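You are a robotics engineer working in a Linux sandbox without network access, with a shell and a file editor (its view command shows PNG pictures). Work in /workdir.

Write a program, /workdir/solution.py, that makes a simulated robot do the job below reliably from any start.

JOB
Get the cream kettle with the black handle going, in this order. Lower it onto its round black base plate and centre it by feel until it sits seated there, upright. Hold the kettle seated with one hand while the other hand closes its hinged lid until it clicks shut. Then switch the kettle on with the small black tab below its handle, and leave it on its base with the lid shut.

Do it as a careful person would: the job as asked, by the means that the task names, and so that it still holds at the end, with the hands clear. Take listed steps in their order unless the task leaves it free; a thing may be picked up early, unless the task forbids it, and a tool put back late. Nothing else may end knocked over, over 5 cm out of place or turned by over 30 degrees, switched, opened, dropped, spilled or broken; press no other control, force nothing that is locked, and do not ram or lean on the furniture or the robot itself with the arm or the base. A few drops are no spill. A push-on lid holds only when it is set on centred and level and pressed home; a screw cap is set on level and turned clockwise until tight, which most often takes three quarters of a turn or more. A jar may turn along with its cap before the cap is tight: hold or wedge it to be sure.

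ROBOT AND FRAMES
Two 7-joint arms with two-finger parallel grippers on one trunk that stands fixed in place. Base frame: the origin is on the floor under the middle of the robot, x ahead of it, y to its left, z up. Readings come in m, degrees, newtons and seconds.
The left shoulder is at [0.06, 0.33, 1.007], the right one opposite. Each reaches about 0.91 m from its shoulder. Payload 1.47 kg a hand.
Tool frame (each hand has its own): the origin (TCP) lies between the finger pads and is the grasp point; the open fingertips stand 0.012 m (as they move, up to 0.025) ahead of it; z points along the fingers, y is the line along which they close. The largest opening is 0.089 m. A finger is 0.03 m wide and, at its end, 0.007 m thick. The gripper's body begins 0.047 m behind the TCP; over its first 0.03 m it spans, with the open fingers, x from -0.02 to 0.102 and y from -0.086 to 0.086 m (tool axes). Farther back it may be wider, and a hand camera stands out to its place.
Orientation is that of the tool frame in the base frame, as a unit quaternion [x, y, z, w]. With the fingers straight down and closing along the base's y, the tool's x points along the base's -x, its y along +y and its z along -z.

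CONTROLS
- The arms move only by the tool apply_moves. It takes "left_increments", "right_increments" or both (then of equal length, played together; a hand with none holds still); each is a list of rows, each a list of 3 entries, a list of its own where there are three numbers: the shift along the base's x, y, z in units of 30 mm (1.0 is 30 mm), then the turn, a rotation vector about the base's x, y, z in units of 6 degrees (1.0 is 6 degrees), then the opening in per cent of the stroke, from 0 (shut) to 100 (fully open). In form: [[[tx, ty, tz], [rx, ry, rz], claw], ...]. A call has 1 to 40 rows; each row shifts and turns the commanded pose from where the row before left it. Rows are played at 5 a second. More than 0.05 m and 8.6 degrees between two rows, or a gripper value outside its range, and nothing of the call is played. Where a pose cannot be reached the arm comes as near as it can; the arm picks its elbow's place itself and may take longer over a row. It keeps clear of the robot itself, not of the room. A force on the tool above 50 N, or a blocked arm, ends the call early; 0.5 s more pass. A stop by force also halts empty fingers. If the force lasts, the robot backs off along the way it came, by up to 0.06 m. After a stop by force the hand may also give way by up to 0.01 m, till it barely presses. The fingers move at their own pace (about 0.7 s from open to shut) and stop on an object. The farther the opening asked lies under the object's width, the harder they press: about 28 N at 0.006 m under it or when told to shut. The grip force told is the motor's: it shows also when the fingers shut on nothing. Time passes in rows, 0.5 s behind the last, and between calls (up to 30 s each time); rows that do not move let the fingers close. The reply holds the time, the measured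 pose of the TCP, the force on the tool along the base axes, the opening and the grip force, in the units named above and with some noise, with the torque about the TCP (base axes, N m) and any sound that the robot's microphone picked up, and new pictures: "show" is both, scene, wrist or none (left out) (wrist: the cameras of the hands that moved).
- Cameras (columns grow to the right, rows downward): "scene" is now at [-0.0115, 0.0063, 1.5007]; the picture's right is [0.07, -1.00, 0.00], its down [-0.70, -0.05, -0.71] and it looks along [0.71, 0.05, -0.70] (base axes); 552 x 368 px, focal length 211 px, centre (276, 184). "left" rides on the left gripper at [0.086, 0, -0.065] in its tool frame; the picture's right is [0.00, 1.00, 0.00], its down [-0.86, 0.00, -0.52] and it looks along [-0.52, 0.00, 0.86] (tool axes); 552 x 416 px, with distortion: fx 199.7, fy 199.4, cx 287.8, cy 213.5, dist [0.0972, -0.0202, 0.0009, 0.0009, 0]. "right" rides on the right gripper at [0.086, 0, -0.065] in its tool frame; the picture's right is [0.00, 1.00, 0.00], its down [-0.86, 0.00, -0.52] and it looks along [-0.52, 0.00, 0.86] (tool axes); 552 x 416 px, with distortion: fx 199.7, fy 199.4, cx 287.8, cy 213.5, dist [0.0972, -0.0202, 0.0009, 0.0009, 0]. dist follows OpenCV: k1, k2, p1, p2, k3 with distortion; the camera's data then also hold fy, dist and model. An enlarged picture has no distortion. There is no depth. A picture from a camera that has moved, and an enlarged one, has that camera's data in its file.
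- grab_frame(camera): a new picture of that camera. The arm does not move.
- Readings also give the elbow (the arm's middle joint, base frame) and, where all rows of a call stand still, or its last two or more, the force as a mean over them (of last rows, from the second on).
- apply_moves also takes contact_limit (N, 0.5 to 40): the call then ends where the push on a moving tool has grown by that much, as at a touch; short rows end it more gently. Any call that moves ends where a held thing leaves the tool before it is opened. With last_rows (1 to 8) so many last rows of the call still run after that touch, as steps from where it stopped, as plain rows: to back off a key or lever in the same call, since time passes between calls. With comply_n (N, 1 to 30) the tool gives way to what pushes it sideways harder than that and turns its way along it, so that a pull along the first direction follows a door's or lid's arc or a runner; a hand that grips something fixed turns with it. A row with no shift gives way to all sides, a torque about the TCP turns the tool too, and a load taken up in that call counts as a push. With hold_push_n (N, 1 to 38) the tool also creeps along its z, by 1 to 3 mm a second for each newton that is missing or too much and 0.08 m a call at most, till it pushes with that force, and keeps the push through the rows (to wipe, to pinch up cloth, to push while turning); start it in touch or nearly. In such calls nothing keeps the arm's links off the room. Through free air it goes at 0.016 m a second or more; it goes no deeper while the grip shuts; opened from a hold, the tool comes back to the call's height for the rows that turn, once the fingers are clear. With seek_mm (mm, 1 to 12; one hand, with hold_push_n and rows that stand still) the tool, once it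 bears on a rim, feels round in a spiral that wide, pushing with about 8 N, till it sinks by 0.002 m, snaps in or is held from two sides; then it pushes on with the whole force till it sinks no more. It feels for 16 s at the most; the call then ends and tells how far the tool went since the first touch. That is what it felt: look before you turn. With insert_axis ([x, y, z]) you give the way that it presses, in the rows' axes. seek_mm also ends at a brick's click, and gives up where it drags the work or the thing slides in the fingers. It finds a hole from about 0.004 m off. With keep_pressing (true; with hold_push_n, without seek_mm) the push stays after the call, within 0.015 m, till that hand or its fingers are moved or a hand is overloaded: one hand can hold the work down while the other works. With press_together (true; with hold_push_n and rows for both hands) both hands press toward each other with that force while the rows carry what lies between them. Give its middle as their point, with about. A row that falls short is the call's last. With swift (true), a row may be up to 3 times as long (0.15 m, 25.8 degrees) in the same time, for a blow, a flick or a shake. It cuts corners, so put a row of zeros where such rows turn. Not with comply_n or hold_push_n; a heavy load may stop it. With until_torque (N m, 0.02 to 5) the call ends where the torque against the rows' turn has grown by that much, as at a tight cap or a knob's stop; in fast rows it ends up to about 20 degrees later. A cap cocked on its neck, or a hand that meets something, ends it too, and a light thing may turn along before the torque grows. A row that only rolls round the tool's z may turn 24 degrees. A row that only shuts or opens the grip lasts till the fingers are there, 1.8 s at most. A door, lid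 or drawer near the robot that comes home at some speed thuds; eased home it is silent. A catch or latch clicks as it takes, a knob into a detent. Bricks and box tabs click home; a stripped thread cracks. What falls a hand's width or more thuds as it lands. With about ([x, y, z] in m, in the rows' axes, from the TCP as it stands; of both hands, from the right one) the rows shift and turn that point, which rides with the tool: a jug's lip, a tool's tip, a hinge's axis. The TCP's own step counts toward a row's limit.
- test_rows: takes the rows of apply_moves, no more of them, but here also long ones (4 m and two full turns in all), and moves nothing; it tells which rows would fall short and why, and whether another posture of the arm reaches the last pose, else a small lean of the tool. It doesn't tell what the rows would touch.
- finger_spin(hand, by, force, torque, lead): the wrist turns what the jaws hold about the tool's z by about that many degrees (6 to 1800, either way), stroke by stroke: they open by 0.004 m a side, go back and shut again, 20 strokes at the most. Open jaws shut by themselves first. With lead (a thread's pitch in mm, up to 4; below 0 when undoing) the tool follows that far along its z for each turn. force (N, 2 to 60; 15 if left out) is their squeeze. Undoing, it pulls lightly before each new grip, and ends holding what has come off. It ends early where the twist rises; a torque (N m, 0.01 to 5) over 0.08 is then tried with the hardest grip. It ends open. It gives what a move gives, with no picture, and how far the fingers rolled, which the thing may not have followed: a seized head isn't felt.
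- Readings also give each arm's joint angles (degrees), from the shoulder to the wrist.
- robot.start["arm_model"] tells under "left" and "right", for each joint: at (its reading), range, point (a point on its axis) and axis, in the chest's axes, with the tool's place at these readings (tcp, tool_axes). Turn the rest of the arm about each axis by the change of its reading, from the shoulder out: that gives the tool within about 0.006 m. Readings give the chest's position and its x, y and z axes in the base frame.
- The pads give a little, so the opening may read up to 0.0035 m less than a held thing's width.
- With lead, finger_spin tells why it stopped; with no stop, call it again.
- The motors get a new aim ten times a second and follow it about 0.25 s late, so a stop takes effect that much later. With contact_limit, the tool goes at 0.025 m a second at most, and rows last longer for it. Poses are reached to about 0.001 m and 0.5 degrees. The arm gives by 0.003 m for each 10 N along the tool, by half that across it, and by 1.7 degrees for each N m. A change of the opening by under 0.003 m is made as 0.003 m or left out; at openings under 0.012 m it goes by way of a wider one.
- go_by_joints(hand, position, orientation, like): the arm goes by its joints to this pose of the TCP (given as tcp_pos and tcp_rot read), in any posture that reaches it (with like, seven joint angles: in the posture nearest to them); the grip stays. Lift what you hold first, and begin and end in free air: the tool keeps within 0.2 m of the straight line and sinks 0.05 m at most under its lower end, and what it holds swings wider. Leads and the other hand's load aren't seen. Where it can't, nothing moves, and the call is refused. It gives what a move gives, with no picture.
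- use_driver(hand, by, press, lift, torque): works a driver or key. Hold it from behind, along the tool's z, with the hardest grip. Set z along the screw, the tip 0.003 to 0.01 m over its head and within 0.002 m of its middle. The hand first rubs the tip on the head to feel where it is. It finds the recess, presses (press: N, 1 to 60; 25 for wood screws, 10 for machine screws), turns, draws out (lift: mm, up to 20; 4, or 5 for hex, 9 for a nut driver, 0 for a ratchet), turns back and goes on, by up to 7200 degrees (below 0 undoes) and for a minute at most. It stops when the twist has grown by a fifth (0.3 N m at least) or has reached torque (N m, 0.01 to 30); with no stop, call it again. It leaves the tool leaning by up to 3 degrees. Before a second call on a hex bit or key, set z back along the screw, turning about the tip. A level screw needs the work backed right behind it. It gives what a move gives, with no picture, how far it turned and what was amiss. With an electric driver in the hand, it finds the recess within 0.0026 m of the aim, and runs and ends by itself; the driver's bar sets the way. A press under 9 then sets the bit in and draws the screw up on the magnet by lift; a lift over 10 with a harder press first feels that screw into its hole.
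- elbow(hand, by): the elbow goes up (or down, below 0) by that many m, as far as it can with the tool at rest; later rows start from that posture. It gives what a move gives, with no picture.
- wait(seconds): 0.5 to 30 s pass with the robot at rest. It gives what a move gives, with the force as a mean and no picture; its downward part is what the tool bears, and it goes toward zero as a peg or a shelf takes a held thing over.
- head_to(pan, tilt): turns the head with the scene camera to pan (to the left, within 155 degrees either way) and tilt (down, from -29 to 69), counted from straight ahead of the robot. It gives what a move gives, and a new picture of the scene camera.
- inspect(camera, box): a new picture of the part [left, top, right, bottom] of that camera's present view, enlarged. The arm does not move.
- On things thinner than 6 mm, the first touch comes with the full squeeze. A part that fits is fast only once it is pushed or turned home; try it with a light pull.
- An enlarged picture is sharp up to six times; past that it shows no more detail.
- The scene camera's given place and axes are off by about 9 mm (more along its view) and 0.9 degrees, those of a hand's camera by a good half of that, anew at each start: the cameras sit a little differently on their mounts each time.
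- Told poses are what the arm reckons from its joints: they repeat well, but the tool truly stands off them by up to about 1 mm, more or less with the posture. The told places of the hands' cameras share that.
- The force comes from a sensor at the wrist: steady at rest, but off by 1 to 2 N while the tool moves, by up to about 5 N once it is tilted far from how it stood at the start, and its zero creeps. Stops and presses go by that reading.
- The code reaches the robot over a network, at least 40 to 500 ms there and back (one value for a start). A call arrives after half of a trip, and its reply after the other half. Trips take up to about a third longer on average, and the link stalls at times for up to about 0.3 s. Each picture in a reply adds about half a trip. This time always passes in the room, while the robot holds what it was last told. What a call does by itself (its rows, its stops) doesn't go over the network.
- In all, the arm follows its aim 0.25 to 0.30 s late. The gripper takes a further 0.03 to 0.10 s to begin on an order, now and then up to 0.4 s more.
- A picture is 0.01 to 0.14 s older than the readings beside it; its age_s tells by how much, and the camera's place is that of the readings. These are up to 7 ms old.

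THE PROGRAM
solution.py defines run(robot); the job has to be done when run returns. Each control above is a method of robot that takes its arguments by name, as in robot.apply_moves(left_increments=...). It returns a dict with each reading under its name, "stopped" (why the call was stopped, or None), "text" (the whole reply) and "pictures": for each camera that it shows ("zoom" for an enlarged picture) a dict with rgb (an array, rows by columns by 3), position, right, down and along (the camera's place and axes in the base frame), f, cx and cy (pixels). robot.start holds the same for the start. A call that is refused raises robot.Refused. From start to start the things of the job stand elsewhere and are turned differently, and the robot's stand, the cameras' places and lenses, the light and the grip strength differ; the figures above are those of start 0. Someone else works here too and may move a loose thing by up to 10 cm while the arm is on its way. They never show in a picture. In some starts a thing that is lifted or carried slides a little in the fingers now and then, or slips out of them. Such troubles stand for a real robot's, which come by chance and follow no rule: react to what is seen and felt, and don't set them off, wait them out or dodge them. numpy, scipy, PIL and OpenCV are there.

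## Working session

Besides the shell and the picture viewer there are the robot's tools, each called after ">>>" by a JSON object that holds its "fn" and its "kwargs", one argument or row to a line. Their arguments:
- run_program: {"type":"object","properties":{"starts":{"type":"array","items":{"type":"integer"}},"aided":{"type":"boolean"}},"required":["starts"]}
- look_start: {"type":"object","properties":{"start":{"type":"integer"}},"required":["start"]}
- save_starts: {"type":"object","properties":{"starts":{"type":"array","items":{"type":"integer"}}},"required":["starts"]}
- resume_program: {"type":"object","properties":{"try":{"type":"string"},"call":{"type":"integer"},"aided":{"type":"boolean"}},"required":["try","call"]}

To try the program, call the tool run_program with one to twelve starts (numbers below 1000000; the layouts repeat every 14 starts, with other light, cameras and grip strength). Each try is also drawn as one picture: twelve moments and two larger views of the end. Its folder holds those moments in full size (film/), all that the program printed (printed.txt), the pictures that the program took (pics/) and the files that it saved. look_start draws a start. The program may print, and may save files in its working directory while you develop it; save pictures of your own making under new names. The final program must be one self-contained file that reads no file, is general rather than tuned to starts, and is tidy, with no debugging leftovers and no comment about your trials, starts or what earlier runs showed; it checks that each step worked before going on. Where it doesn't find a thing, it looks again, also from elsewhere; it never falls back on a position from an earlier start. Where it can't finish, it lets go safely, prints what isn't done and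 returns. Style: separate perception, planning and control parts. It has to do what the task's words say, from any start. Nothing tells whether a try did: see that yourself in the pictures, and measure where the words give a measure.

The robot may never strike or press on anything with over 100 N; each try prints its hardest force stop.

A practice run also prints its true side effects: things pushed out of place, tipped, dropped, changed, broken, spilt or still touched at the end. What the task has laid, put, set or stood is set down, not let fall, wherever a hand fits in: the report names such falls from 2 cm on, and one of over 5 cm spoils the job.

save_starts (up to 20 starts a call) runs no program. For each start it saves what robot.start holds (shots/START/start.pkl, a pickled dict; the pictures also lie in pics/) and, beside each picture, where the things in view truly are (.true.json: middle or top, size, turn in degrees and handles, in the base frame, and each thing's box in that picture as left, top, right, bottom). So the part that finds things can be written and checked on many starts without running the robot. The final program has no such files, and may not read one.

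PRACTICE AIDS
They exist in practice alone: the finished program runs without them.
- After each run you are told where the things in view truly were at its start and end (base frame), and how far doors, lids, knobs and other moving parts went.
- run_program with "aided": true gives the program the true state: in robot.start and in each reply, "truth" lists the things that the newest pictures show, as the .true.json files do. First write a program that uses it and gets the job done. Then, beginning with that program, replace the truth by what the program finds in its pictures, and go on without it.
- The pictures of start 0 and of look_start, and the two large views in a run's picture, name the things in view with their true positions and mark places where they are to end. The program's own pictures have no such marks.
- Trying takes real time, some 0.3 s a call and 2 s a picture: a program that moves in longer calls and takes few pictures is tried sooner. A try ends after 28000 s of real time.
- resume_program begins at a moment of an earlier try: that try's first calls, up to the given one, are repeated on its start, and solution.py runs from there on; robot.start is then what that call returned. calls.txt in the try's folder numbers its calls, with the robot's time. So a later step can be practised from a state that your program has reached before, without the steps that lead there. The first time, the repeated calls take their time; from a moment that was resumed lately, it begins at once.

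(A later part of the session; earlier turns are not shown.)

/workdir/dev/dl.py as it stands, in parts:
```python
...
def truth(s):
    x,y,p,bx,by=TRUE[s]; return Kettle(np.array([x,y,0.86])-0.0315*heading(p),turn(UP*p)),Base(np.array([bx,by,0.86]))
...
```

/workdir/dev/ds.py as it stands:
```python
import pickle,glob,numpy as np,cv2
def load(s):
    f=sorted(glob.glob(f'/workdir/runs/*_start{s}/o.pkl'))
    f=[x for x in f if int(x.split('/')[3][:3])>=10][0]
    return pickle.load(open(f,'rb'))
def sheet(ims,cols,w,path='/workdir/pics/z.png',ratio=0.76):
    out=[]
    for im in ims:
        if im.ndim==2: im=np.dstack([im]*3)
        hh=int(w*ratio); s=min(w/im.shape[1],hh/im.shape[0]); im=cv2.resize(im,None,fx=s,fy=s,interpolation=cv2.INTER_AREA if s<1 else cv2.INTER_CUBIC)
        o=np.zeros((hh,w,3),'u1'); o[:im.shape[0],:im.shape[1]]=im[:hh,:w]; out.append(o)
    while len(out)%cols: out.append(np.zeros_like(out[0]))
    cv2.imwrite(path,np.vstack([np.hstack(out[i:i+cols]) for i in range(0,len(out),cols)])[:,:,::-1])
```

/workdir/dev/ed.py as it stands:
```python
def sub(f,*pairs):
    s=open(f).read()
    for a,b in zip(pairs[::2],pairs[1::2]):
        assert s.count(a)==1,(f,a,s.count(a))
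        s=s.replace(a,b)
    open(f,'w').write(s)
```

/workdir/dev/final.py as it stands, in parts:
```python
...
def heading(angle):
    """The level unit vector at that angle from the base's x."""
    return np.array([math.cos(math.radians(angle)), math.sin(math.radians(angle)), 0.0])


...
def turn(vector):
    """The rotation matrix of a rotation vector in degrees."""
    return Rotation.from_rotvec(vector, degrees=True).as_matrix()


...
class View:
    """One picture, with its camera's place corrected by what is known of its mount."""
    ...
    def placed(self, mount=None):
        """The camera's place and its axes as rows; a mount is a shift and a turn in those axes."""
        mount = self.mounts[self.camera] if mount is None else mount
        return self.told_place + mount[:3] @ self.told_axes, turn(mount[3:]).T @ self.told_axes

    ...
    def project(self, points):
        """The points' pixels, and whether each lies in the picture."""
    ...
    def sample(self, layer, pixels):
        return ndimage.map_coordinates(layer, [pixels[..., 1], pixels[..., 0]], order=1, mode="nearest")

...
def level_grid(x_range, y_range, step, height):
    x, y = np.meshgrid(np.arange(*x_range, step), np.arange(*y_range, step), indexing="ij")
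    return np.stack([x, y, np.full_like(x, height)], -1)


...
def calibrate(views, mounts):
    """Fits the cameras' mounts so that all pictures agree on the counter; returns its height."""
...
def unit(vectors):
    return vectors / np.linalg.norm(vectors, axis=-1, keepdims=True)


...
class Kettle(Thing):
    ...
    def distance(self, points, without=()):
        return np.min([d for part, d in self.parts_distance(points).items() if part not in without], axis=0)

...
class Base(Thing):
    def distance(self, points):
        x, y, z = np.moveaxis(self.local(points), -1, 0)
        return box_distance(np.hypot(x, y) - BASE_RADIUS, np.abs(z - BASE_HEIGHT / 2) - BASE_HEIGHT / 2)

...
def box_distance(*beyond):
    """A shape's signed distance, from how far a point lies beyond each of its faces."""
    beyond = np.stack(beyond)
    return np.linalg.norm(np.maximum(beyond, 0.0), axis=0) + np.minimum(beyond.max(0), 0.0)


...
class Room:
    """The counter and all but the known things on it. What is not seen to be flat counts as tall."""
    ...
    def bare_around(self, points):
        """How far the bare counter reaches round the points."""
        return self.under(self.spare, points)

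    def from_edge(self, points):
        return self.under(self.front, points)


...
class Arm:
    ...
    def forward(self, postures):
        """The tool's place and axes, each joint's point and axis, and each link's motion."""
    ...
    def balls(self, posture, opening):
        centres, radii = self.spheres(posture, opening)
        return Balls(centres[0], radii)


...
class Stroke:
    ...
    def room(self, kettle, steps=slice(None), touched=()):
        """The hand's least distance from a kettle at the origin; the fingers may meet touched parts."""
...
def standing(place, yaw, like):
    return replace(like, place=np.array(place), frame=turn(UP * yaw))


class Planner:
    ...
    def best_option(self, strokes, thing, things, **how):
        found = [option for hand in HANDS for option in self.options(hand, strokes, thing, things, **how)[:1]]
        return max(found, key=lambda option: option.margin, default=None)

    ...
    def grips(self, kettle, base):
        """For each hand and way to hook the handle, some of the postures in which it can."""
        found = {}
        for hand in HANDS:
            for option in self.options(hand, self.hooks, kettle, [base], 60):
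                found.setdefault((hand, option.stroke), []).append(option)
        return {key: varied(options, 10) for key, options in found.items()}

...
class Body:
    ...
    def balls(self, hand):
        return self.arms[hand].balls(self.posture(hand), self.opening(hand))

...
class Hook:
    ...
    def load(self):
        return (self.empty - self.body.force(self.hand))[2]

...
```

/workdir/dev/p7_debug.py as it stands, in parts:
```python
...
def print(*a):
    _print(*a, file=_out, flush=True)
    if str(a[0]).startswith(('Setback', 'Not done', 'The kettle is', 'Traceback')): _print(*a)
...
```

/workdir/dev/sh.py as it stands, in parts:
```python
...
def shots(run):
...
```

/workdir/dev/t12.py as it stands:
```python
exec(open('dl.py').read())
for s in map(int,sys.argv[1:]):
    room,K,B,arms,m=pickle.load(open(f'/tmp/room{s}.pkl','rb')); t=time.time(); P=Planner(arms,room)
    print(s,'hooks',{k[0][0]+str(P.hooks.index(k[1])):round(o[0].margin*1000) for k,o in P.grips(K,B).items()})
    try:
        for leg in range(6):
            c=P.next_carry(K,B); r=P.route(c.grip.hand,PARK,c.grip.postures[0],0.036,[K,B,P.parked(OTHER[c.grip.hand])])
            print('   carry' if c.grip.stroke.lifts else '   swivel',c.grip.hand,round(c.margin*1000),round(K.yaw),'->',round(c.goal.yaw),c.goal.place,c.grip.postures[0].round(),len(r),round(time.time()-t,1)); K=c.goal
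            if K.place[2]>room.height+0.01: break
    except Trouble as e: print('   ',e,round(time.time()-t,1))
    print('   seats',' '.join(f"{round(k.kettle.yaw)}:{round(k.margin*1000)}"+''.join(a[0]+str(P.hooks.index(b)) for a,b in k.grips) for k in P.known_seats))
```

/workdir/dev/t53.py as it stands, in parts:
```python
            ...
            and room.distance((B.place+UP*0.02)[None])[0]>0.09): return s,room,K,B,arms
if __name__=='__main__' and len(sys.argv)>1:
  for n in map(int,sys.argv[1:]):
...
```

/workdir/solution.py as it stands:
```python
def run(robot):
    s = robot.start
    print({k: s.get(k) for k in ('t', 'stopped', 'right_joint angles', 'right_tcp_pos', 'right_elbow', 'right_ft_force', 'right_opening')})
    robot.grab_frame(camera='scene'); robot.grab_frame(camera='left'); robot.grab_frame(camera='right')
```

View /workdir/runs/032_start1009/film/03_141s.png

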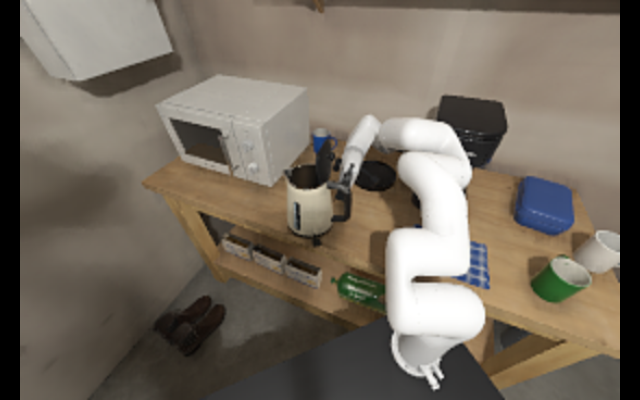

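```bash
cd /workdir/dev; cp final_v032.py ../solution.py; cat base.py | head -50; grep -n "def mapim" -A22 *.py | grep -v final | head -40 | cut -c1-200; ls ../runs/036_start1009/pics; python3 -c "
from PIL import Image
import glob
f=sorted(glob.glob('/workdir/runs/036_start1009/pics/*.png'))
im=[Image.open(x).convert('RGB') for x in f]
a=im[0].crop((200,60,460,280)).resize((780,660),Image.LANCZOS)
W=Image.new('RGB',(780+552,832)); W.paste(a,(0,0)); W.paste(im[1],(780,0)); W.paste(im[2],(780,416)); W.save('/tmp/stop.png')"
```

```text
import numpy as np, pickle, math
from scipy.spatial.transform import Rotation as Rot
np.set_printoptions(precision=4, suppress=True, linewidth=160)
UP=np.array([0,0,1.0])
def heading(deg):
    a=math.radians(deg); return np.array([math.cos(a),math.sin(a),0.0])
def tool_frame(yaw,pitch,roll=0.0):
    """fingers point along heading yaw, pitch degrees below level; camera on top at roll 0"""
    p=math.radians(pitch); h=heading(yaw)
    z=h*math.cos(p)-UP*math.sin(p); x=h*math.sin(p)+UP*math.cos(p)
    R=np.column_stack([x,np.cross(z,x),z])
    return R@Rot.from_euler('z',roll,degrees=True).as_matrix()
class Ctl:
    def __init__(s,robot):
        s.r=robot; s.last=robot.start; s.claw={h:min(100,100*robot.start[h+'_opening']/0.0888) for h in('left','right')}; s.truth={}
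        s.note(robot.start); s.cmd={h:s.pose(h) for h in('left','right')}
    def note(s,rep):
        if 'left_tcp_pos' in rep: s.last=rep
        for t in rep.get('truth') or []: s.truth[t['name']]=t
        return rep
    def pose(s,h):
        return np.array(s.last[h+'_tcp_pos']),Rot.from_quat(s.last[h+'_tcp_rot']).as_matrix()
    def rows(s,h,p,R=None,claw=None,step=0.03,turn=6.0,frm=None):
        p0,R0=frm or s.cmd[h]
        if R is None: R=R0
        d=np.asarray(p)-p0; w=Rot.from_matrix(R@R0.T).as_rotvec(degrees=True)
        n=max(1,math.ceil(np.linalg.norm(d)/step),math.ceil(np.linalg.norm(w)/turn))
        if claw is not None: s.claw[h]=claw
        return [[(d/n/0.03).tolist(),(w/n/6).tolist(),s.claw[h]] for _ in range(n)]
    def play(s,h,rows,**kw):
        for i in range(0,len(rows),40):
            rep=s.note(s.r.apply_moves(**{h+'_increments':rows[i:i+40]},**kw))
            if rep['stopped']: print('STOP',rep['stopped']); s.cmd[h]=s.pose(h); break
            p,R=s.cmd[h]
            for r in rows[i:i+40]: p=p+np.array(r[0])*0.03; R=Rot.from_rotvec(np.array(r[1])*6,degrees=True).as_matrix()@R
            s.cmd[h]=(p,R)
        return rep
    def move(s,h,p,R=None,claw=None,step=0.03,turn=6.0,**kw):
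        return s.play(h,s.rows(h,p,R,claw,step,turn),**kw)
    def still(s,h,n=3,claw=None,**kw):
        if claw is not None: s.claw[h]=claw
        return s.play(h,[[[0,0,0],[0,0,0],s.claw[h]]]*n,**kw)
    def joints(s,h,p,R,like=None):
        kw={} if like is None else {'like':[float(v) for v in like]}
        s.cmd[h]=(np.array(p,float),R)
        return s.note(s.r.go_by_joints(hand=h,position=[float(v) for v in p],orientation=Rot.from_matrix(R).as_quat().tolist(),**kw))
    def show(s,h,tag=''):
        L=s.last
        print(tag,'t',L['t'],'p',L[h+'_tcp_pos'],'F',L[h+'_ft_force'],'T',L[h+'_wrist_torque'],'open',L[h+'_opening'],L[h+'_finger_force'],'q',L[h+'_joint angles'])
    def kt(s):
dl.py:35:def mapim(room,K,B,k=3):
dl.py-36-    H=room.heights; im=cv2.applyColorMap((np.sqrt(np.clip(H,0,0.4)/0.4)*255).astype('u1'),cv2.COLORMAP_TURBO)[:,:,::-1]
dl.py-37-    im=cv2.resize(im,None,fx=k,fy=k,interpolation=cv2.INTER_NEAREST).copy()
dl.py-38-    def px(p): return (int((p[1]+1)*100*k+k/2),int((p[0]+.4)*100*k+k/2))
dl.py-39-    cv2.circle(im,px(K.place),int(7.8*k),(255,255,255),1); cv2.line(im,px(K.place),px(K.point([.14,0,0])),(255,255,255)); cv2.circle(im,px(B.place),9*k,(255,255,255),1)
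dl.py-40-    return im[50*k:150*k,20*k:180*k][::-1,::-1]
108_scene.json
108_scene.png
109_left.json
109_left.png
110_right.json
110_right.png
```

View /tmp/stop.png

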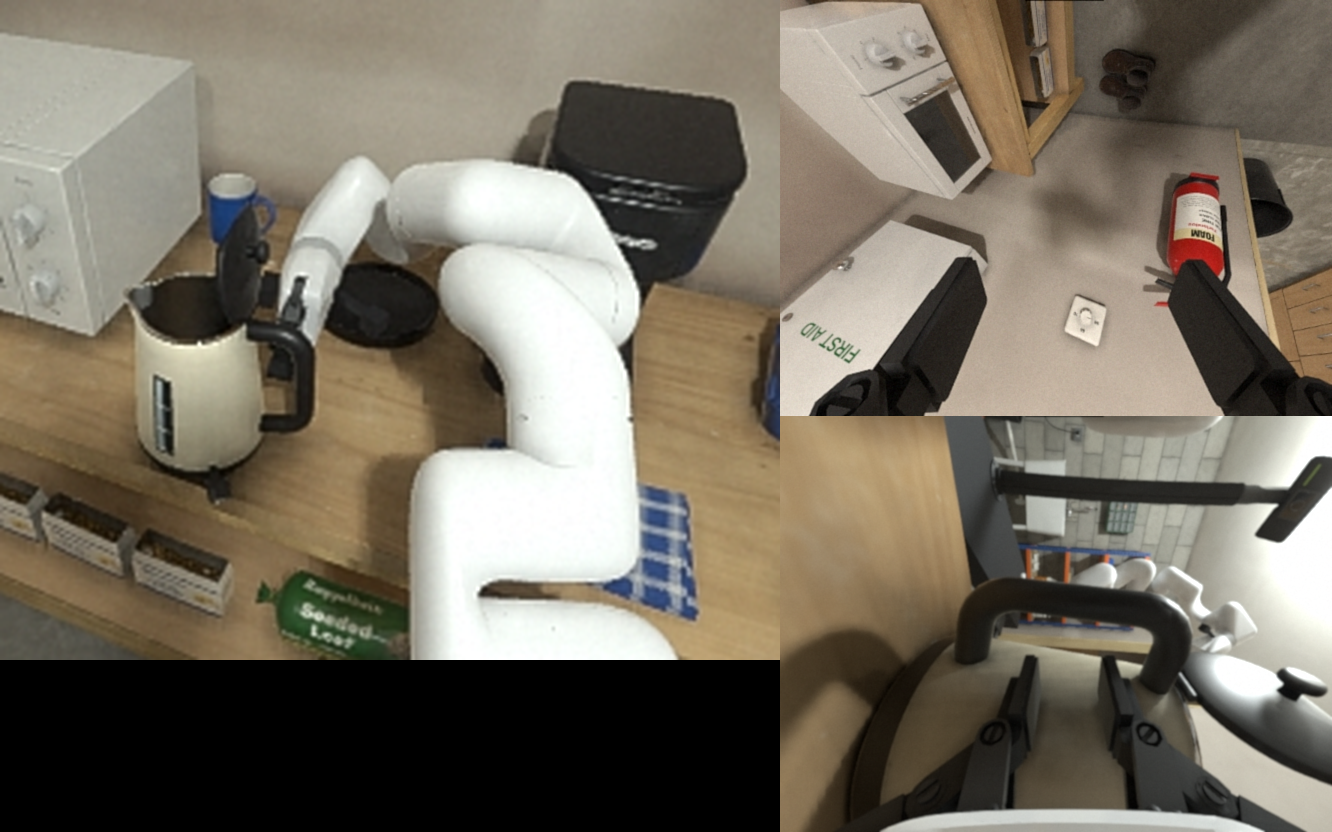

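```bash
cd /workdir/dev; export OMP_NUM_THREADS=1 OPENBLAS_NUM_THREADS=1; sed -n 1,34p dl.py | cut -c1-220; python3 - <<'EOF'
import json,glob
seen=set()
for f in sorted(glob.glob('/workdir/shots/*/pics/*.true.json')):
    d=json.load(open(f)); d=d if isinstance(d,list) else d.get('things',d)
    for t in d:
        if t['name'] not in seen and 'kettle' not in t['name']:
            seen.add(t['name']); print(f.split('/')[3], {k:t[k] for k in t if k in('name','centre','size','yaw')})
EOF
```

```text
from ds import *
import time,sys
np.set_printoptions(precision=2,suppress=True,linewidth=170)
for f in ('p0_head','p1_view','p2_things','p2b_map','p3_arm','p4_plan','p5_body','p6_job'): exec(open(f+'.py').read())
cal=pickle.load(open('cal.pkl','rb'))
def scene(s):
    D=load(s); h,m=cal[s]; arms={a:Arm(D['start'],a) for a in HANDS}; views=[]; read=D['start']
    for x in D['data']:
        if 'left_joint angles' in x['read']: read=x['read']
        bl=[]
        for a in HANDS:
            c,r=arms[a].spheres(np.array(read[a+'_joint angles']),0.089); bl.append(Balls(c[0],r))
        v=View(x['cam'],x['pic'],m,bl); v.kind=x['kind']; v.rgb=x['pic']['rgb']; views.append(v)
    k=D['truth']['kettle']; psi=k['yaw']; ax=np.array(k['centre'])-0.0315*heading(psi); ax[2]=0.86
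    b=np.array(D['truth']['kettle base']['top']); b[2]=0.86
    return views,Kettle(ax,turn(UP*psi)),Base(b),h
def draw(v,things,reach=0.004):
    im=(255*(v.rgb/255.)**0.7).astype('u1').copy()
    for t in things:
        p,px,n,sc,off,con=measure_edges(t,v,[o for o in things if o is not t],reach)
        for a,nn,o,c,k in zip(px,n,off,con,sc):
            a=a-o*nn; col=(0,255,0) if c>0.35 and abs(o)<0.002*k+0.8 else (255,0,0)
            cv2.line(im,tuple(a.round().astype(int).tolist()),tuple((a+4*nn).round().astype(int).tolist()),col,1)
    return im
import json,os
TRUE={0:(0.492,0.106,172,0.869,0.089),1:(0.56,-0.17,-43,0.622,-0.511),2:(0.508,-0.02,-86,0.677,0.271),3:(0.484,-0.044,6,0.666,0.26),4:(0.492,0.017,-84,0.586,0.257),5:(0.461,-0.041,-29,0.785,0.045),6:(0.518,0.121,95,0.725
def truth(s):
    x,y,p,bx,by=TRUE[s]; return Kettle(np.array([x,y,0.86])-0.0315*heading(p),turn(UP*p)),Base(np.array([bx,by,0.86]))
def wviews(s):
    D=pickle.load(open(glob.glob(f'/workdir/runs/01[12]_start{s}/w.pkl')[0],'rb')); arms={a:Arm(D['start'],a) for a in HANDS}
    m={c:np.zeros(6) for c in('left','right','scene')}; V=[]
    for x in D['data']:
        v=View(x['cam'],x['pic'],m,[arms[a].balls(np.array(x['read'][a+'_joint angles']),0.089) for a in HANDS]); v.rgb=x['pic']['rgb']; V.append(v)
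    return V,m,arms
0 {'name': 'microwave power dial', 'centre': [0.511, 0.426, 1.054]}
10 {'name': 'coffee machine lid', 'centre': [0.708, -0.17, 1.166]}
10 {'name': 'tea towel', 'centre': [0.428, -0.221, 0.863]}
11 {'name': 'microwave timer dial', 'centre': [0.511, 0.376, 0.957]}
12 {'name': 'mug', 'centre': [0.43, -0.52, 0.907], 'size': [0.116, 0.078, 0.095], 'yaw': -10.0}
12 {'name': 'coffee jug', 'centre': [0.641, -0.22, 0.966], 'size': [0.173, 0.128, 0.132], 'yaw': 180.0}
12 {'name': 'coffee machine switch', 'centre': [0.585, -0.278, 0.878]}
8 {'name': 'coffee machine', 'centre': [0.752, -0.27, 1.007], 'size': [0.18, 0.251, 0.294], 'yaw': -90.0}
```

```bash
cd /workdir/dev; export OMP_NUM_THREADS=1 OPENBLAS_NUM_THREADS=1; cat > t70.py <<'EOF'
from dl import *
from PIL import Image
def run_views(run, names):
    S=pickle.load(open('/workdir/runs/033_start1009/shots.pkl','rb'))['start']; arms={a:Arm(S,a) for a in HANDS}
    m={c:np.zeros(6) for c in('left','right','scene')}; V=[]
    for n in names:
        j=json.load(open(f'{run}/pics/{n}.json')); j['rgb']=np.array(Image.open(f'{run}/pics/{n}.png').convert('RGB'))
        v=View(n.split('_')[1],j,m,[]); v.rgb=j['rgb']; V.append(v)
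    return V,m,arms
if __name__=='__main__':
    V,m,arms=run_views('/workdir/runs/032_start1009','000_scene 000_left 000_right 008_scene 014_left 020_left 025_left 034_right 040_right 045_right'.split())
    h=calibrate(V,m); K,B=truth(1); K=replace(K,place=K.place*LEVEL+h*UP); room=Room(V,h,[K,B]); print('h',h)
    q=np.array([-24.7,56.0,17.8,64.6,34.0,137.4,130.2]); b=arms['right'].balls(q,0.036)
    F=turn(UP*-135); loc=(b.centres-[0.449,-0.691,1.007])@F
    d=box_distance(*(np.abs(loc)-np.array([0.18,0.251,0.294])/2).T)-b.radii
    for i in range(17): print(i,ARM_SPHERES[i,0],b.centres[i].round(3),b.radii[i],'true box %.0f map %.0f'%(1000*d[i],1000*(room.distance(b.centres[i][None])[0]-b.radii[i])))
    k=5; im=np.where(room.field[:,:,10]<0,90,255).astype('u1'); im=cv2.cvtColor(cv2.resize(im,None,fx=k,fy=k,interpolation=cv2.INTER_NEAREST),cv2.COLOR_GRAY2RGB)
    px=lambda p:(int((p[1]+1)*100*k+k/2),int((p[0]+.4)*100*k+k/2))
    cv2.polylines(im,[np.array([px(np.array([0.449,-0.691,0])+F@[a*.09,c*.1255,0]) for a,c in((1,1),(1,-1),(-1,-1),(-1,1))])],True,(255,0,0),1)
    for c,r in zip(b.centres[2:17],b.radii[2:17]): cv2.circle(im,px(c),int(r*100*k),(0,0,255),1)
    Image.fromarray(im[40*k:150*k,0:120*k][::-1,::-1].copy()).save('/tmp/map.png')
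    pickle.dump((room,arms),open('room1009.pkl','wb'))
EOF
python3 t70.py
```

```text
h 0.8570438796022661
0 0.0 [ 0.06 -0.33  0.88] 0.07 true box 335 map 198
1 1.0 [ 0.05 -0.34  0.99] 0.072 true box 328 map 182
2 2.0 [ 0.09 -0.28  1.01] 0.066 true box 360 map 260
3 2.0 [ 0.14 -0.32  1.06] 0.076 true box 273 map 223
4 2.0 [ 0.19 -0.39  1.1 ] 0.055 true box 218 map 191
5 3.0 [ 0.25 -0.41  1.12] 0.07 true box 140 map 119
6 3.0 [ 0.31 -0.43  1.13] 0.085 true box 72 map 63
7 4.0 [ 0.39 -0.45  1.15] 0.075 true box 20 map 38
8 4.0 [ 0.46 -0.47  1.14] 0.06 true box 19 map 38
9 4.0 [ 0.5  -0.47  1.11] 0.05 true box 51 map 55
10 5.0 [ 0.54 -0.48  1.09] 0.048 true box 81 map 74
11 5.0 [ 0.57 -0.5   1.04] 0.048 true box 83 map 75
12 5.0 [ 0.62 -0.52  1.  ] 0.046 true box 110 map 101
13 6.0 [ 0.65 -0.49  1.04] 0.055 true box 141 map 123
14 6.0 [ 0.66 -0.47  1.  ] 0.055 true box 164 map 104
15 6.0 [ 0.68 -0.45  0.98] 0.055 true box 189 map 81
16 6.0 [ 0.64 -0.42  0.98] 0.046 true box 192 map 126
```

View /tmp/map.png

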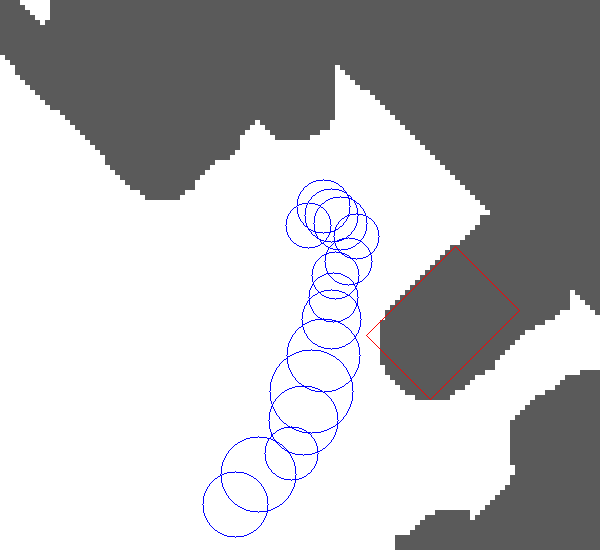

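```bash
cd /workdir/dev; export OMP_NUM_THREADS=1 OPENBLAS_NUM_THREADS=1; cat > t71.py <<'EOF'
from t70 import *
def overlay(v,arm,q,op,k=3,sph=None,crop=True):
    b=arm.balls(q,op); im=cv2.resize(v.rgb,None,fx=k,fy=k,interpolation=cv2.INTER_CUBIC).copy()
    eye,ax=v.placed(); mask=np.zeros(im.shape[:2],'u1'); pts=[]
    for c,r in zip(b.centres[:len(ARM_SPHERES)],b.radii):
        d=c-eye; L=np.linalg.norm(d); u=unit(np.cross(d,[0.1,0.2,1])); w=unit(np.cross(d,u)); a=np.linspace(0,2*np.pi,40)[:,None]
        rim=c-d*(r/L)**2+r*np.sqrt(1-(r/L)**2)*(np.cos(a)*u+np.sin(a)*w)
        p=((v.project(rim)[0]+.5)*k).round().astype(np.int32); cv2.fillPoly(mask,[p],1); pts.append(p)
    cs,_=cv2.findContours(mask,cv2.RETR_LIST,cv2.CHAIN_APPROX_NONE); cv2.drawContours(im,cs,-1,(255,0,0),1)
    if crop:
        P=np.vstack(pts[4:]); lo=np.maximum(P.min(0)-40,0); hi=P.max(0)+40; im=im[lo[1]:hi[1],lo[0]:hi[0]]
    return im
if __name__=='__main__':
    V,m,arms=run_views('/workdir/runs/032_start1009','000_scene 000_left 000_right 008_scene 014_left 020_left 025_left 034_right 040_right 045_right'.split())
    calibrate(V,m); ims=[]
    for run,n,q in (('036','108',[-24.7,56.0,17.8,64.6,34.0,137.4,130.2]),('034','109',[-15.9,38.5,12.1,68.5,5.4,121.6,76.3])):
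        v=run_views(f'/workdir/runs/{run}_start1009',[n+'_scene'])[0][0]; v.mounts=m
        ims.append(overlay(v,arms['right'],np.array(q),0.036))
    H=max(i.shape[0] for i in ims); Image.fromarray(np.hstack([np.pad(i,((0,H-i.shape[0]),(0,0),(0,0))) for i in ims])).save('/tmp/ov.png')
EOF
python3 t71.py
```

```text
(no output)
```

View /tmp/ov.png

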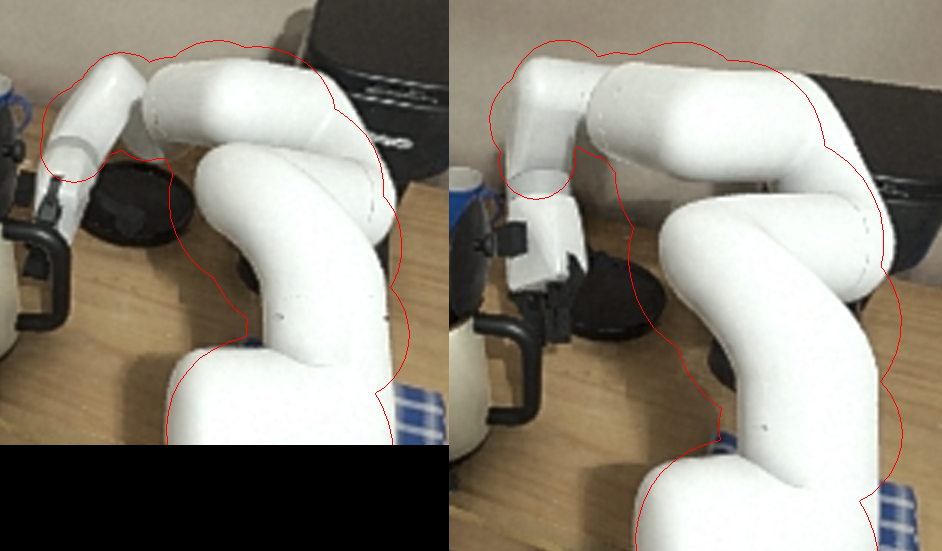

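```bash
cd /workdir/dev; export OMP_NUM_THREADS=1 OPENBLAS_NUM_THREADS=1; cat > t72.py <<'EOF'
from dl import *
step=0.006
boxes={2:((-.1,.1),(-.16,.1),(-.09,.23)),3:((-.09,.14),(-.13,.13),(.17,.38)),4:((-.11,.14),(-.13,.13),(.22,.5)),5:((-.1,.06),(-.09,.12),(.46,.71)),6:((-.18,.05),(-.08,.08),(.56,.73))}
G={l:np.stack(np.meshgrid(*[np.arange(a,b,step) for a,b in bx],indexing='ij'),-1) for l,bx in boxes.items()}
N={(h,l):np.zeros(G[l].shape[:3]) for h in HANDS for l in G}; W={k:v.copy() for k,v in N.items()}
used=0
for f in sorted(glob.glob('/workdir/runs/0[23][0-9]_start*/shots.pkl'))[-46:]:
    D=pickle.load(open(f,'rb'))
    if 'start' not in D: continue
    arms={a:Arm(D['start'],a) for a in HANDS}
    for s in D['shots']:
        if 'mounts' not in s or 'q' not in s: continue
        for cam,pic in s['views'][:len(s['views'])//2]:
            v=None
            for h in HANDS:
                if cam==h or np.abs(s['q'][h][0]-PARK).max()<5 and np.random.rand()>0.05: continue
                v=v or View(cam,pic,s['mounts'],[])
                b=arms[h].balls(*s['q'][h]); px,ins=v.project(b.centres[2:17])
                if ins.sum()<5: continue
                l0=np.percentile(v.sample(v.light,px[ins]),70); w0=np.median(v.sample(v.warmth,px[ins]))
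                white=((np.abs(v.warmth-w0)<0.09)&(v.light>l0-0.6)).astype(np.float32)
                if v.sample(white,px[ins]).mean()<0.8: continue
                links=arms[h].forward(s['q'][h][0])[4]; used+=1
                for l in G:
                    R,t=links[l]; P=(arms[h].shoulder+G[l]*[1,OUTWARD[h],1])@R[0].T+t[0]
                    p,i=v.project(P); N[h,l]+=i; p=np.clip(p.round().astype(int),0,v.size-1); W[h,l]+=i*white[p[...,1],p[...,0]]
print(used); pickle.dump((G,N,W),open('hull.pkl','wb'))
EOF
time timeout 570 python3 t72.py
```

```text
776
real	0m27.906s
user	0m24.694s
sys	0m1.197s
```

```bash
cd /workdir/dev; cat > t73.py <<'EOF'
from dl import *
from PIL import Image
G,N,W=pickle.load(open('hull.pkl','rb'))
def hull(h,l,thr=0.86):
    F=W[h,l]/np.maximum(N[h,l],1); return (F>thr)&(N[h,l]>20),F
def picture(S):
    rows=[]
    for h in HANDS:
        row=[]
        for ax,(a,b) in ((0,(1,2)),(1,(0,2))):
            im=np.full((620,260,3),255,'u1'); px=lambda p:(int(130+700*p[a]),int(540-700*p[b]))
            for l,col in zip(G,((200,200,255),(255,200,200),(130,220,130),(200,200,255),(255,200,200))):
                for p in G[l][hull(h,l)[0]]: cv2.circle(im,px(p),2,col,-1)
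            for s in S[2:]: cv2.circle(im,px(s[1:4]),int(700*s[4]),(0,0,0) if s[0]==4 else (150,150,150),1)
            row.append(im)
        rows.append(np.hstack(row))
    Image.fromarray(np.hstack(rows)).save('/tmp/hull.png')
def report(S):
    for h in HANDS:
        for l in G:
            P=G[l][hull(h,l)[0]]; near=S[np.abs(S[:,0]-l)<=1]
            d=(cdist(P,near[:,1:4])-near[:,4]).min(1)
            print(h,l,len(P),'views',int(np.median(N[h,l])),'out max %.0f'%(1000*d.max()),P[d.argmax()].round(3).tolist(),'n>8mm',(d>0.008).sum())
if __name__=='__main__': report(ARM_SPHERES); picture(ARM_SPHERES)
EOF
python3 t73.py
```

```text
left 2 12947 views 216 out max 54 [-0.088, -0.112, 0.156] n>8mm 290
left 3 7923 views 251 out max 72 [0.138, 0.128, 0.266] n>8mm 2440
left 4 16208 views 343 out max 85 [0.016, 0.128, 0.478] n>8mm 4824
left 5 6489 views 442 out max 26 [-0.028, 0.036, 0.706] n>8mm 240
left 6 6187 views 451 out max 22 [-0.048, -0.008, 0.722] n>8mm 123
right 2 11104 views 76 out max 31 [0.068, 0.086, 0.216] n>8mm 482
right 3 7933 views 110 out max 53 [0.102, 0.128, 0.284] n>8mm 1104
right 4 14981 views 162 out max 89 [0.028, 0.128, 0.484] n>8mm 3909
right 5 4763 views 299 out max 23 [-0.04, 0.024, 0.706] n>8mm 105
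right 6 4461 views 311 out max 9 [-0.126, -0.008, 0.728] n>8mm 2
```

View /tmp/hull.png

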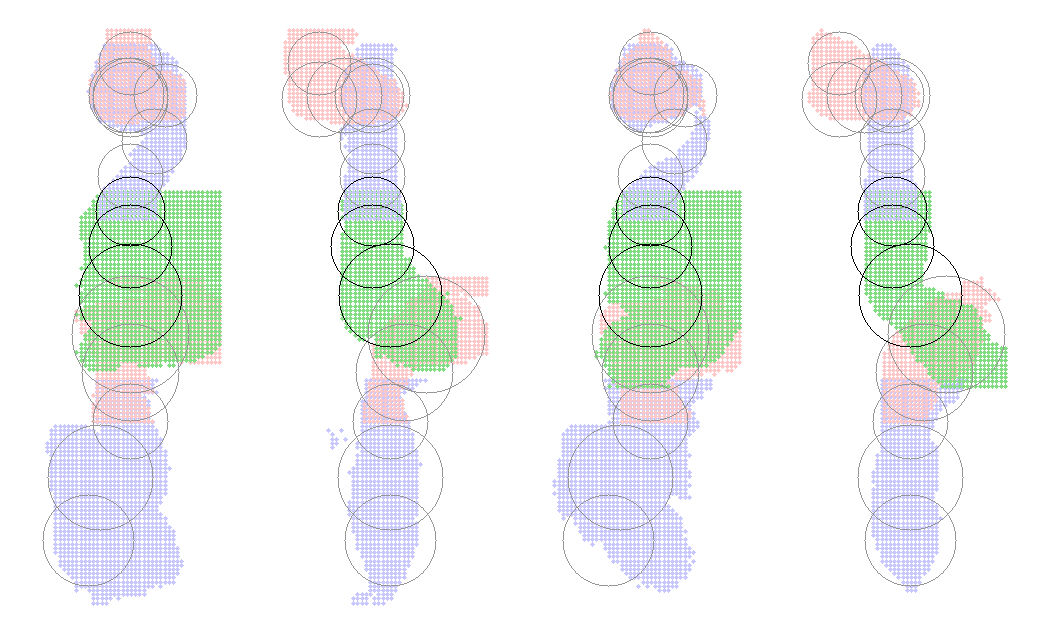

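```bash
cd /workdir/dev; export OMP_NUM_THREADS=1 OPENBLAS_NUM_THREADS=1; python3 - <<'EOF'
from ed import sub
import shutil; shutil.copy('t72.py','t74.py')
sub('t74.py',"N={(h,l):np.zeros(G[l].shape[:3]) for h in HANDS for l in G}; W={k:v.copy() for k,v in N.items()}",
"from collections import defaultdict\nN={};W={}; D_=unit(np.array([d for d in product((-2,-1,0,1,2),repeat=3) if max(map(abs,d))==2],float))",
"p,i=v.project(P); N[h,l]+=i; p=np.clip(p.round().astype(int),0,v.size-1); W[h,l]+=i*white[p[...,1],p[...,0]]",
"p,i=v.project(P); key=(l,int(np.argmax(D_@(((v.placed()[0]-P.mean((0,1,2)))@R[0])*[1,OUTWARD[h],1])))); N[key]=N.get(key,0)+i.astype(np.float32); p=np.clip(p.round().astype(int),0,v.size-1); W[key]=W.get(key,0)+i*white[p[...,1],p[...,0]]",
"'hull.pkl'","'hull2.pkl'","[-46:]","[-80:]")
EOF
python3 t74.py; cat > t75.py <<'EOF'
import t73
from t73 import *
G,N,W=pickle.load(open('hull2.pkl','rb'))
def hull(h,l):
    thr=0.25 if h=='left' else 0.5
    keep=np.ones(G[l].shape[:3],bool)
    for k in N:
        if k[0]==l: keep&=~((N[k]>=4)&(W[k]<thr*N[k]))
    return ndimage.binary_opening(keep),None
t73.hull=hull
if __name__=='__main__': report(ARM_SPHERES); picture(ARM_SPHERES)
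EOF
python3 t75.py
```

```text
799
left 2 16158 views 216 out max 65 [-0.1, -0.07, -0.084] n>8mm 1326
left 3 7728 views 251 out max 67 [0.126, 0.11, 0.368] n>8mm 1592
left 4 11692 views 343 out max 43 [-0.05, 0.098, 0.394] n>8mm 1748
left 5 3927 views 442 out max 21 [-0.034, -0.03, 0.706] n>8mm 37
left 6 3654 views 451 out max 11 [-0.054, -0.032, 0.692] n>8mm 6
right 2 10974 views 76 out max 48 [-0.07, -0.058, -0.09] n>8mm 333
right 3 5600 views 110 out max 46 [0.132, 0.086, 0.35] n>8mm 724
right 4 8704 views 162 out max 43 [-0.05, 0.098, 0.394] n>8mm 1357
right 5 2446 views 299 out max 13 [-0.028, -0.024, 0.7] n>8mm 4
right 6 2123 views 311 out max 7 [-0.072, -0.044, 0.68] n>8mm 0
```

View /tmp/hull.png

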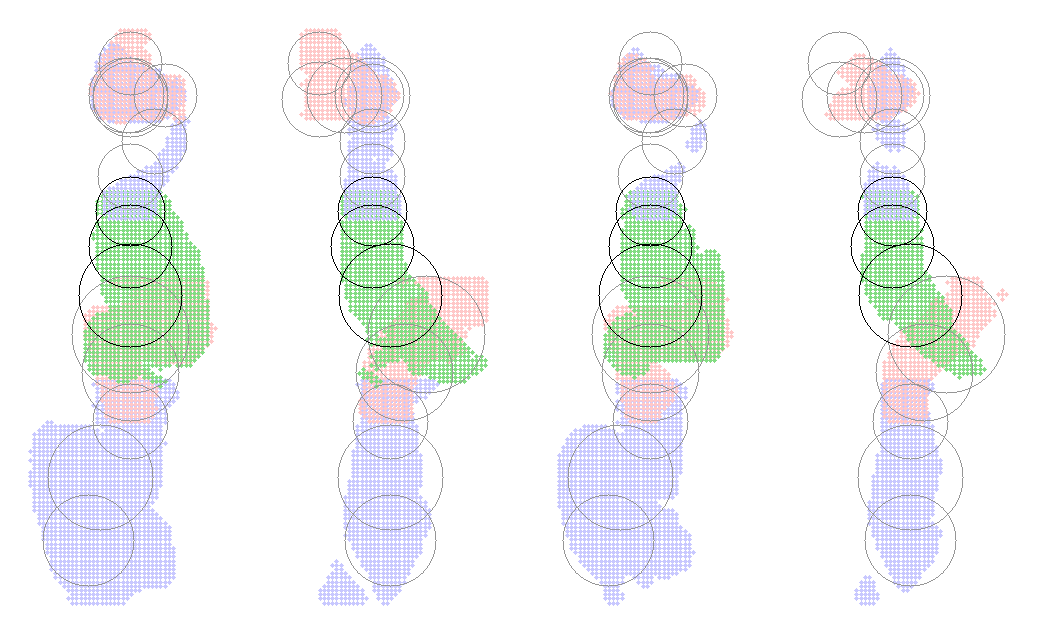

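```bash
cd /workdir/dev; export OMP_NUM_THREADS=1 OPENBLAS_NUM_THREADS=1; awk '/next_carry/{n++} n>=1&&n<=2' ../runs/033_start1009/log.txt | grep -v " go " | cut -c1-130 | head -24; echo; awk '/next_carry/{n++} n>=1&&n<=3' ../runs/033_start333343/log.txt | grep -E "next_carry|^         [lr]|slide" | cut -c1-110 | head -18; cat > t76.py <<'EOF'
from dl import *
room,arms=pickle.load(open('room1009.pkl','rb')); P=Planner(arms,room); K,B=truth(1); B=Base(B.place*LEVEL+room.height*UP)
for yaw in (88,96,100,102,104,106,112,120):
    k=standing(B.place+UP*BASE_FLOOR,yaw,replace(K,lid=0.0))
    print(yaw,[(o.hand[0],round(1000*o.margin)) if (o:=P.best_option(P.switches,k,[B],seeds=s)) else None for s in (10,10,30,30,120)], len(P.grips(replace(k,lid=82.),B)))
EOF
python3 t76.py
```

```text
[41 t60] next_carry right lifts False m 25 -> [ 512.2 -159.5  854.2] -98 (141s)
[49 t98] check_in_place right [ 604.2 -396.1 1195.8] K [ 538.3 -150.4  854.2] yaw -43.3 tilt 0.0 B [ 623.4 -512.3  855.9] sup K118
[55 t102] check_in_place right [ 633.8 -310.9 1058.7] K [ 538.3 -150.4  854.2] yaw -43.3 tilt 0.0 B [ 623.4 -512.3  855.9] sup K19
[59 t105] see_kettle  K [ 537.5 -149.1  856.5] yaw -43.5 tilt 0.1 B [ 623.4 -512.3  855.9] sup K166/0.88 
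         r [ 646.7 -227.5  989.9] aim 988.6 F [ 3.1 -2.4  1.9]
         r [ 626.2 -247.2  989.4] aim 988.6 F [ 4.  -0.2  0.3]
         r [ 602.5 -265.   988.8] aim 988.6 F [2.7 0.7 0.8]
         r [ 576.7 -278.5  989.1] aim 988.6 F [ 2.9 -0.1  0.8]
         r [ 547.4 -287.6  989.1] aim 988.6 F [ 2.  -1.1  0.6]
         r [ 517.2 -290.   989. ] aim 988.6 F [ 1.9 -1.3  0. ]
[67 t120] slide F [-0.2 -0.2 -0.1] 
[70 t121] see_kettle  K [ 504.1 -172.8  856.8] yaw -96.2 tilt 0.1 B [ 623.4 -512.3  856.5] sup K178/0.87 
[70 t121] next_carry right lifts False m 25 -> [ 477.4 -145.   856.8] -176 (35s)
[76 t156] see_kettle  K [ 504.  -173.5  856.9] yaw -96.1 tilt 0.2 B [ 623.4 -512.3  856.5] sup K185/0.87 
         r [ 512.  -306.6  989.6] aim 989.0 F [ 0.3 -0.3  0. ]
         r [ 469.  -301.7  989.1] aim 989.0 F [ 2.  -0.8 -0.3]
         r [ 428.7 -286.1  989. ] aim 989.0 F [ 2.1 -2.1  0.6]
         r [ 394.2 -258.7  989.7] aim 989.0 F [ 1.6 -2.1  0.4]
         r [ 368.9 -226.3  991.2] aim 989.0 F [-2.6 -7.2  4. ]
   [83] STOP stopped in row 8 (right hand): the force on the tool changed by as much as was asked; the commanded pose now lies on 
[84 t173] slide TROUBLE the right hand was stopped in row 8 (right hand): the force on the tool changed by as much as was asked
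Setback: the right hand was stopped in row 8 (right hand): the force on the tool changed by as much as was asked.
[90 t181] see_kettle  K [ 470.7 -158.9  852.4] yaw -163.5 tilt 2.1 B [ 623.4 -512.3  856.9] sup K54/0.51 K61/0.64 
[92 t183] see_base  K [ 470.7 -158.9  852.4] yaw -163.5 tilt 2.1 B [ 622.  -512.5  855.5] sup B69/0.96 

[43 t62] next_carry right lifts False m 25 -> [410.6  12.5 858.2] 6 (98s)
         r [ 473.8 -146.5  947.6] aim 947.6 F [-0.8 -0.5  0. ]
         r [ 468.1 -139.4  948. ] aim 947.6 F [ 3.4 -5.4  0.5]
         r [ 459.2 -128.1  950. ] aim 947.6 F [ 2.2 -7.2  3.2]
         r [ 449.5 -115.3  950. ] aim 947.6 F [ 1.9 -6.8  3.1]
         r [ 441.7 -104.1  949.7] aim 947.6 F [ 1.8 -7.1  3.8]
         r [432.5 -91.6 949.8] aim 947.6 F [ 2.4 -6.5  2.7]
[66 t116] slide F [-0.7  0.   0.1] 
[69 t117] next_carry left lifts False m 25 -> [422.9 -11.3 860.2] -34 (76s)
         l [559.7  21.2 992.2] aim 990.8 F [-0.1  1.9  0.5]
         l [560.3   3.6 992.6] aim 990.8 F [-0.4  2.5  1.1]
         l [558.  -12.6 991.9] aim 990.8 F [-0.8  2.2  0.7]
         l [554.9 -27.1 992.7] aim 990.8 F [-1.5  2.9  0.5]
         l [551.1 -42.4 992.2] aim 990.8 F [-0.2  3.3  0.6]
         l [547.  -57.4 993.2] aim 990.8 F [ 6.2  0.1 -1. ]
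[96 t178] slide F [-0.3 -0.3  0. ] 
[102 t182] next_carry left lifts True m 23 -> [668.7 260.2 875.7] -56 
         l [534.2 -56.  970.6] aim 970.8 F [-0.3 -0.2 -0.1]
88 [None, None, None, None, None] 1
96 [None, None, None, None, None] 1
100 [None, None, None, None, None] 1
102 [None, None, None, None, None] 1
104 [('r', 19), ('r', 19), ('r', 19), ('r', 19), ('r', 19)] 1
106 [('r', 19), ('r', 19), ('r', 19), ('r', 19), ('r', 19)] 1
112 [('r', 25), ('r', 25), ('r', 25), ('r', 25), ('r', 25)] 0
120 [('r', 19), ('r', 19), ('r', 19), ('r', 19), ('r', 19)] 0
```

```bash
cd /workdir/dev; export OMP_NUM_THREADS=1 OPENBLAS_NUM_THREADS=1; cat > t77.py <<'EOF'
from t70 import *
D=pickle.load(open('/workdir/runs/033_start1009/shots.pkl','rb')); room=Room.__new__(Room); room.__dict__.update(D['rooms'][0][1])
pts=np.array([[.538,-.150,0],[.500,-.195,0],[.504,-.173,0],[.4774,-.145,0],[.4707,-.159,0]])
print(room.from_edge(pts).round(3).tolist(), room.bare_around(pts).round(3).tolist())
s=[s for s in D['shots'] if 86<=s['n']<=92][0]; ims=[]
for s in [D['shots'][0],s]:
    cam,pic=s['views'][0]; v=View(cam,pic,s['mounts']); k=3; im=cv2.resize(pic['rgb'],None,fx=k,fy=k,interpolation=cv2.INTER_CUBIC).copy()
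    g=level_grid(MAP_X,MAP_Y,CELL,room.height)
    for lev,col in ((0,(255,0,0)),(0.08,(0,0,255))):
        for p in v.project(g[np.abs(room.front-lev)<0.004])[0]: cv2.circle(im,tuple(((p+.5)*k).astype(int).tolist()),1,col,-1)
    ims.append(im[380:800,520:1130])
Image.fromarray(np.hstack(ims)).save('/tmp/ov.png')
EOF
python3 t77.py
```

```text
[0.16, 0.163, 0.151, 0.112, 0.117] [0.084, 0.072, 0.076, 0.037, 0.042]
```

View /tmp/ov.png

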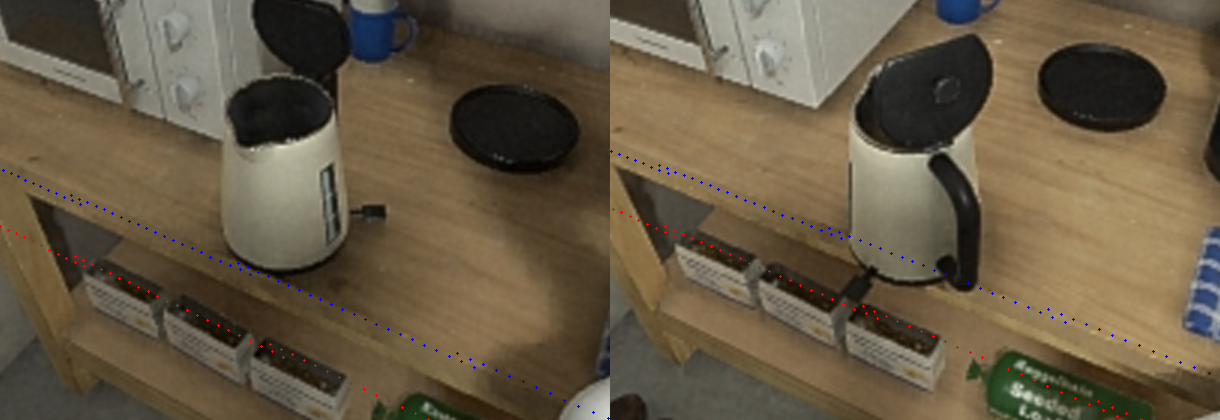

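```bash
cd /workdir/dev; export OMP_NUM_THREADS=1 OPENBLAS_NUM_THREADS=1; cat all12.sh | cut -c1-300; ls ../runs/01[12]_start*/w.pkl | tr '\n' ' ' | sed 's#../runs/##g; s#/w.pkl##g'; echo; cat > t78.py <<'EOF'
from t70 import *
import re
DIAL={0:.511,1:.56,2:.511,3:.511,4:.511,5:.511,6:.511,7:.511,8:.511,9:.411,10:.461,11:.511,12:.46,13:.511}
def try_views(d):
    names=sorted(os.path.basename(f)[:-4] for f in glob.glob(d+'/pics/*.png'))
    names=names[:3]+[n for n in names[3:] if 'zoom' not in n][:7]
    return run_views(d,names)
def edge_frame(s): return heading(-45.0 if s%14==1 else 0.0), DIAL[s%14]-0.156
if __name__=='__main__':
    C={}
    for d in sorted(glob.glob('/workdir/runs/03[012]_start*')):
        s=int(d.split('start')[1]); V,m,arms=try_views(d); h=calibrate(V,m); C[s]=(d,h,m)
    pickle.dump(C,open('cal3.pkl','wb')); print(len(C))
EOF
timeout 570 python3 t78.py
```

```text
export OMP_NUM_THREADS=1 OPENBLAS_NUM_THREADS=1; (python3 t12.py 0 1 2 3 4 5 6 > a.txt 2>&1 &  python3 t12.py 7 8 9 10 11 12 13 > b.txt 2>&1; wait); cat a.txt b.txt
011_start0 011_start1 011_start2 011_start3 011_start4 011_start5 011_start6 012_start10 012_start11 012_start12 012_start13 012_start7 012_start8 012_start9 
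24
```

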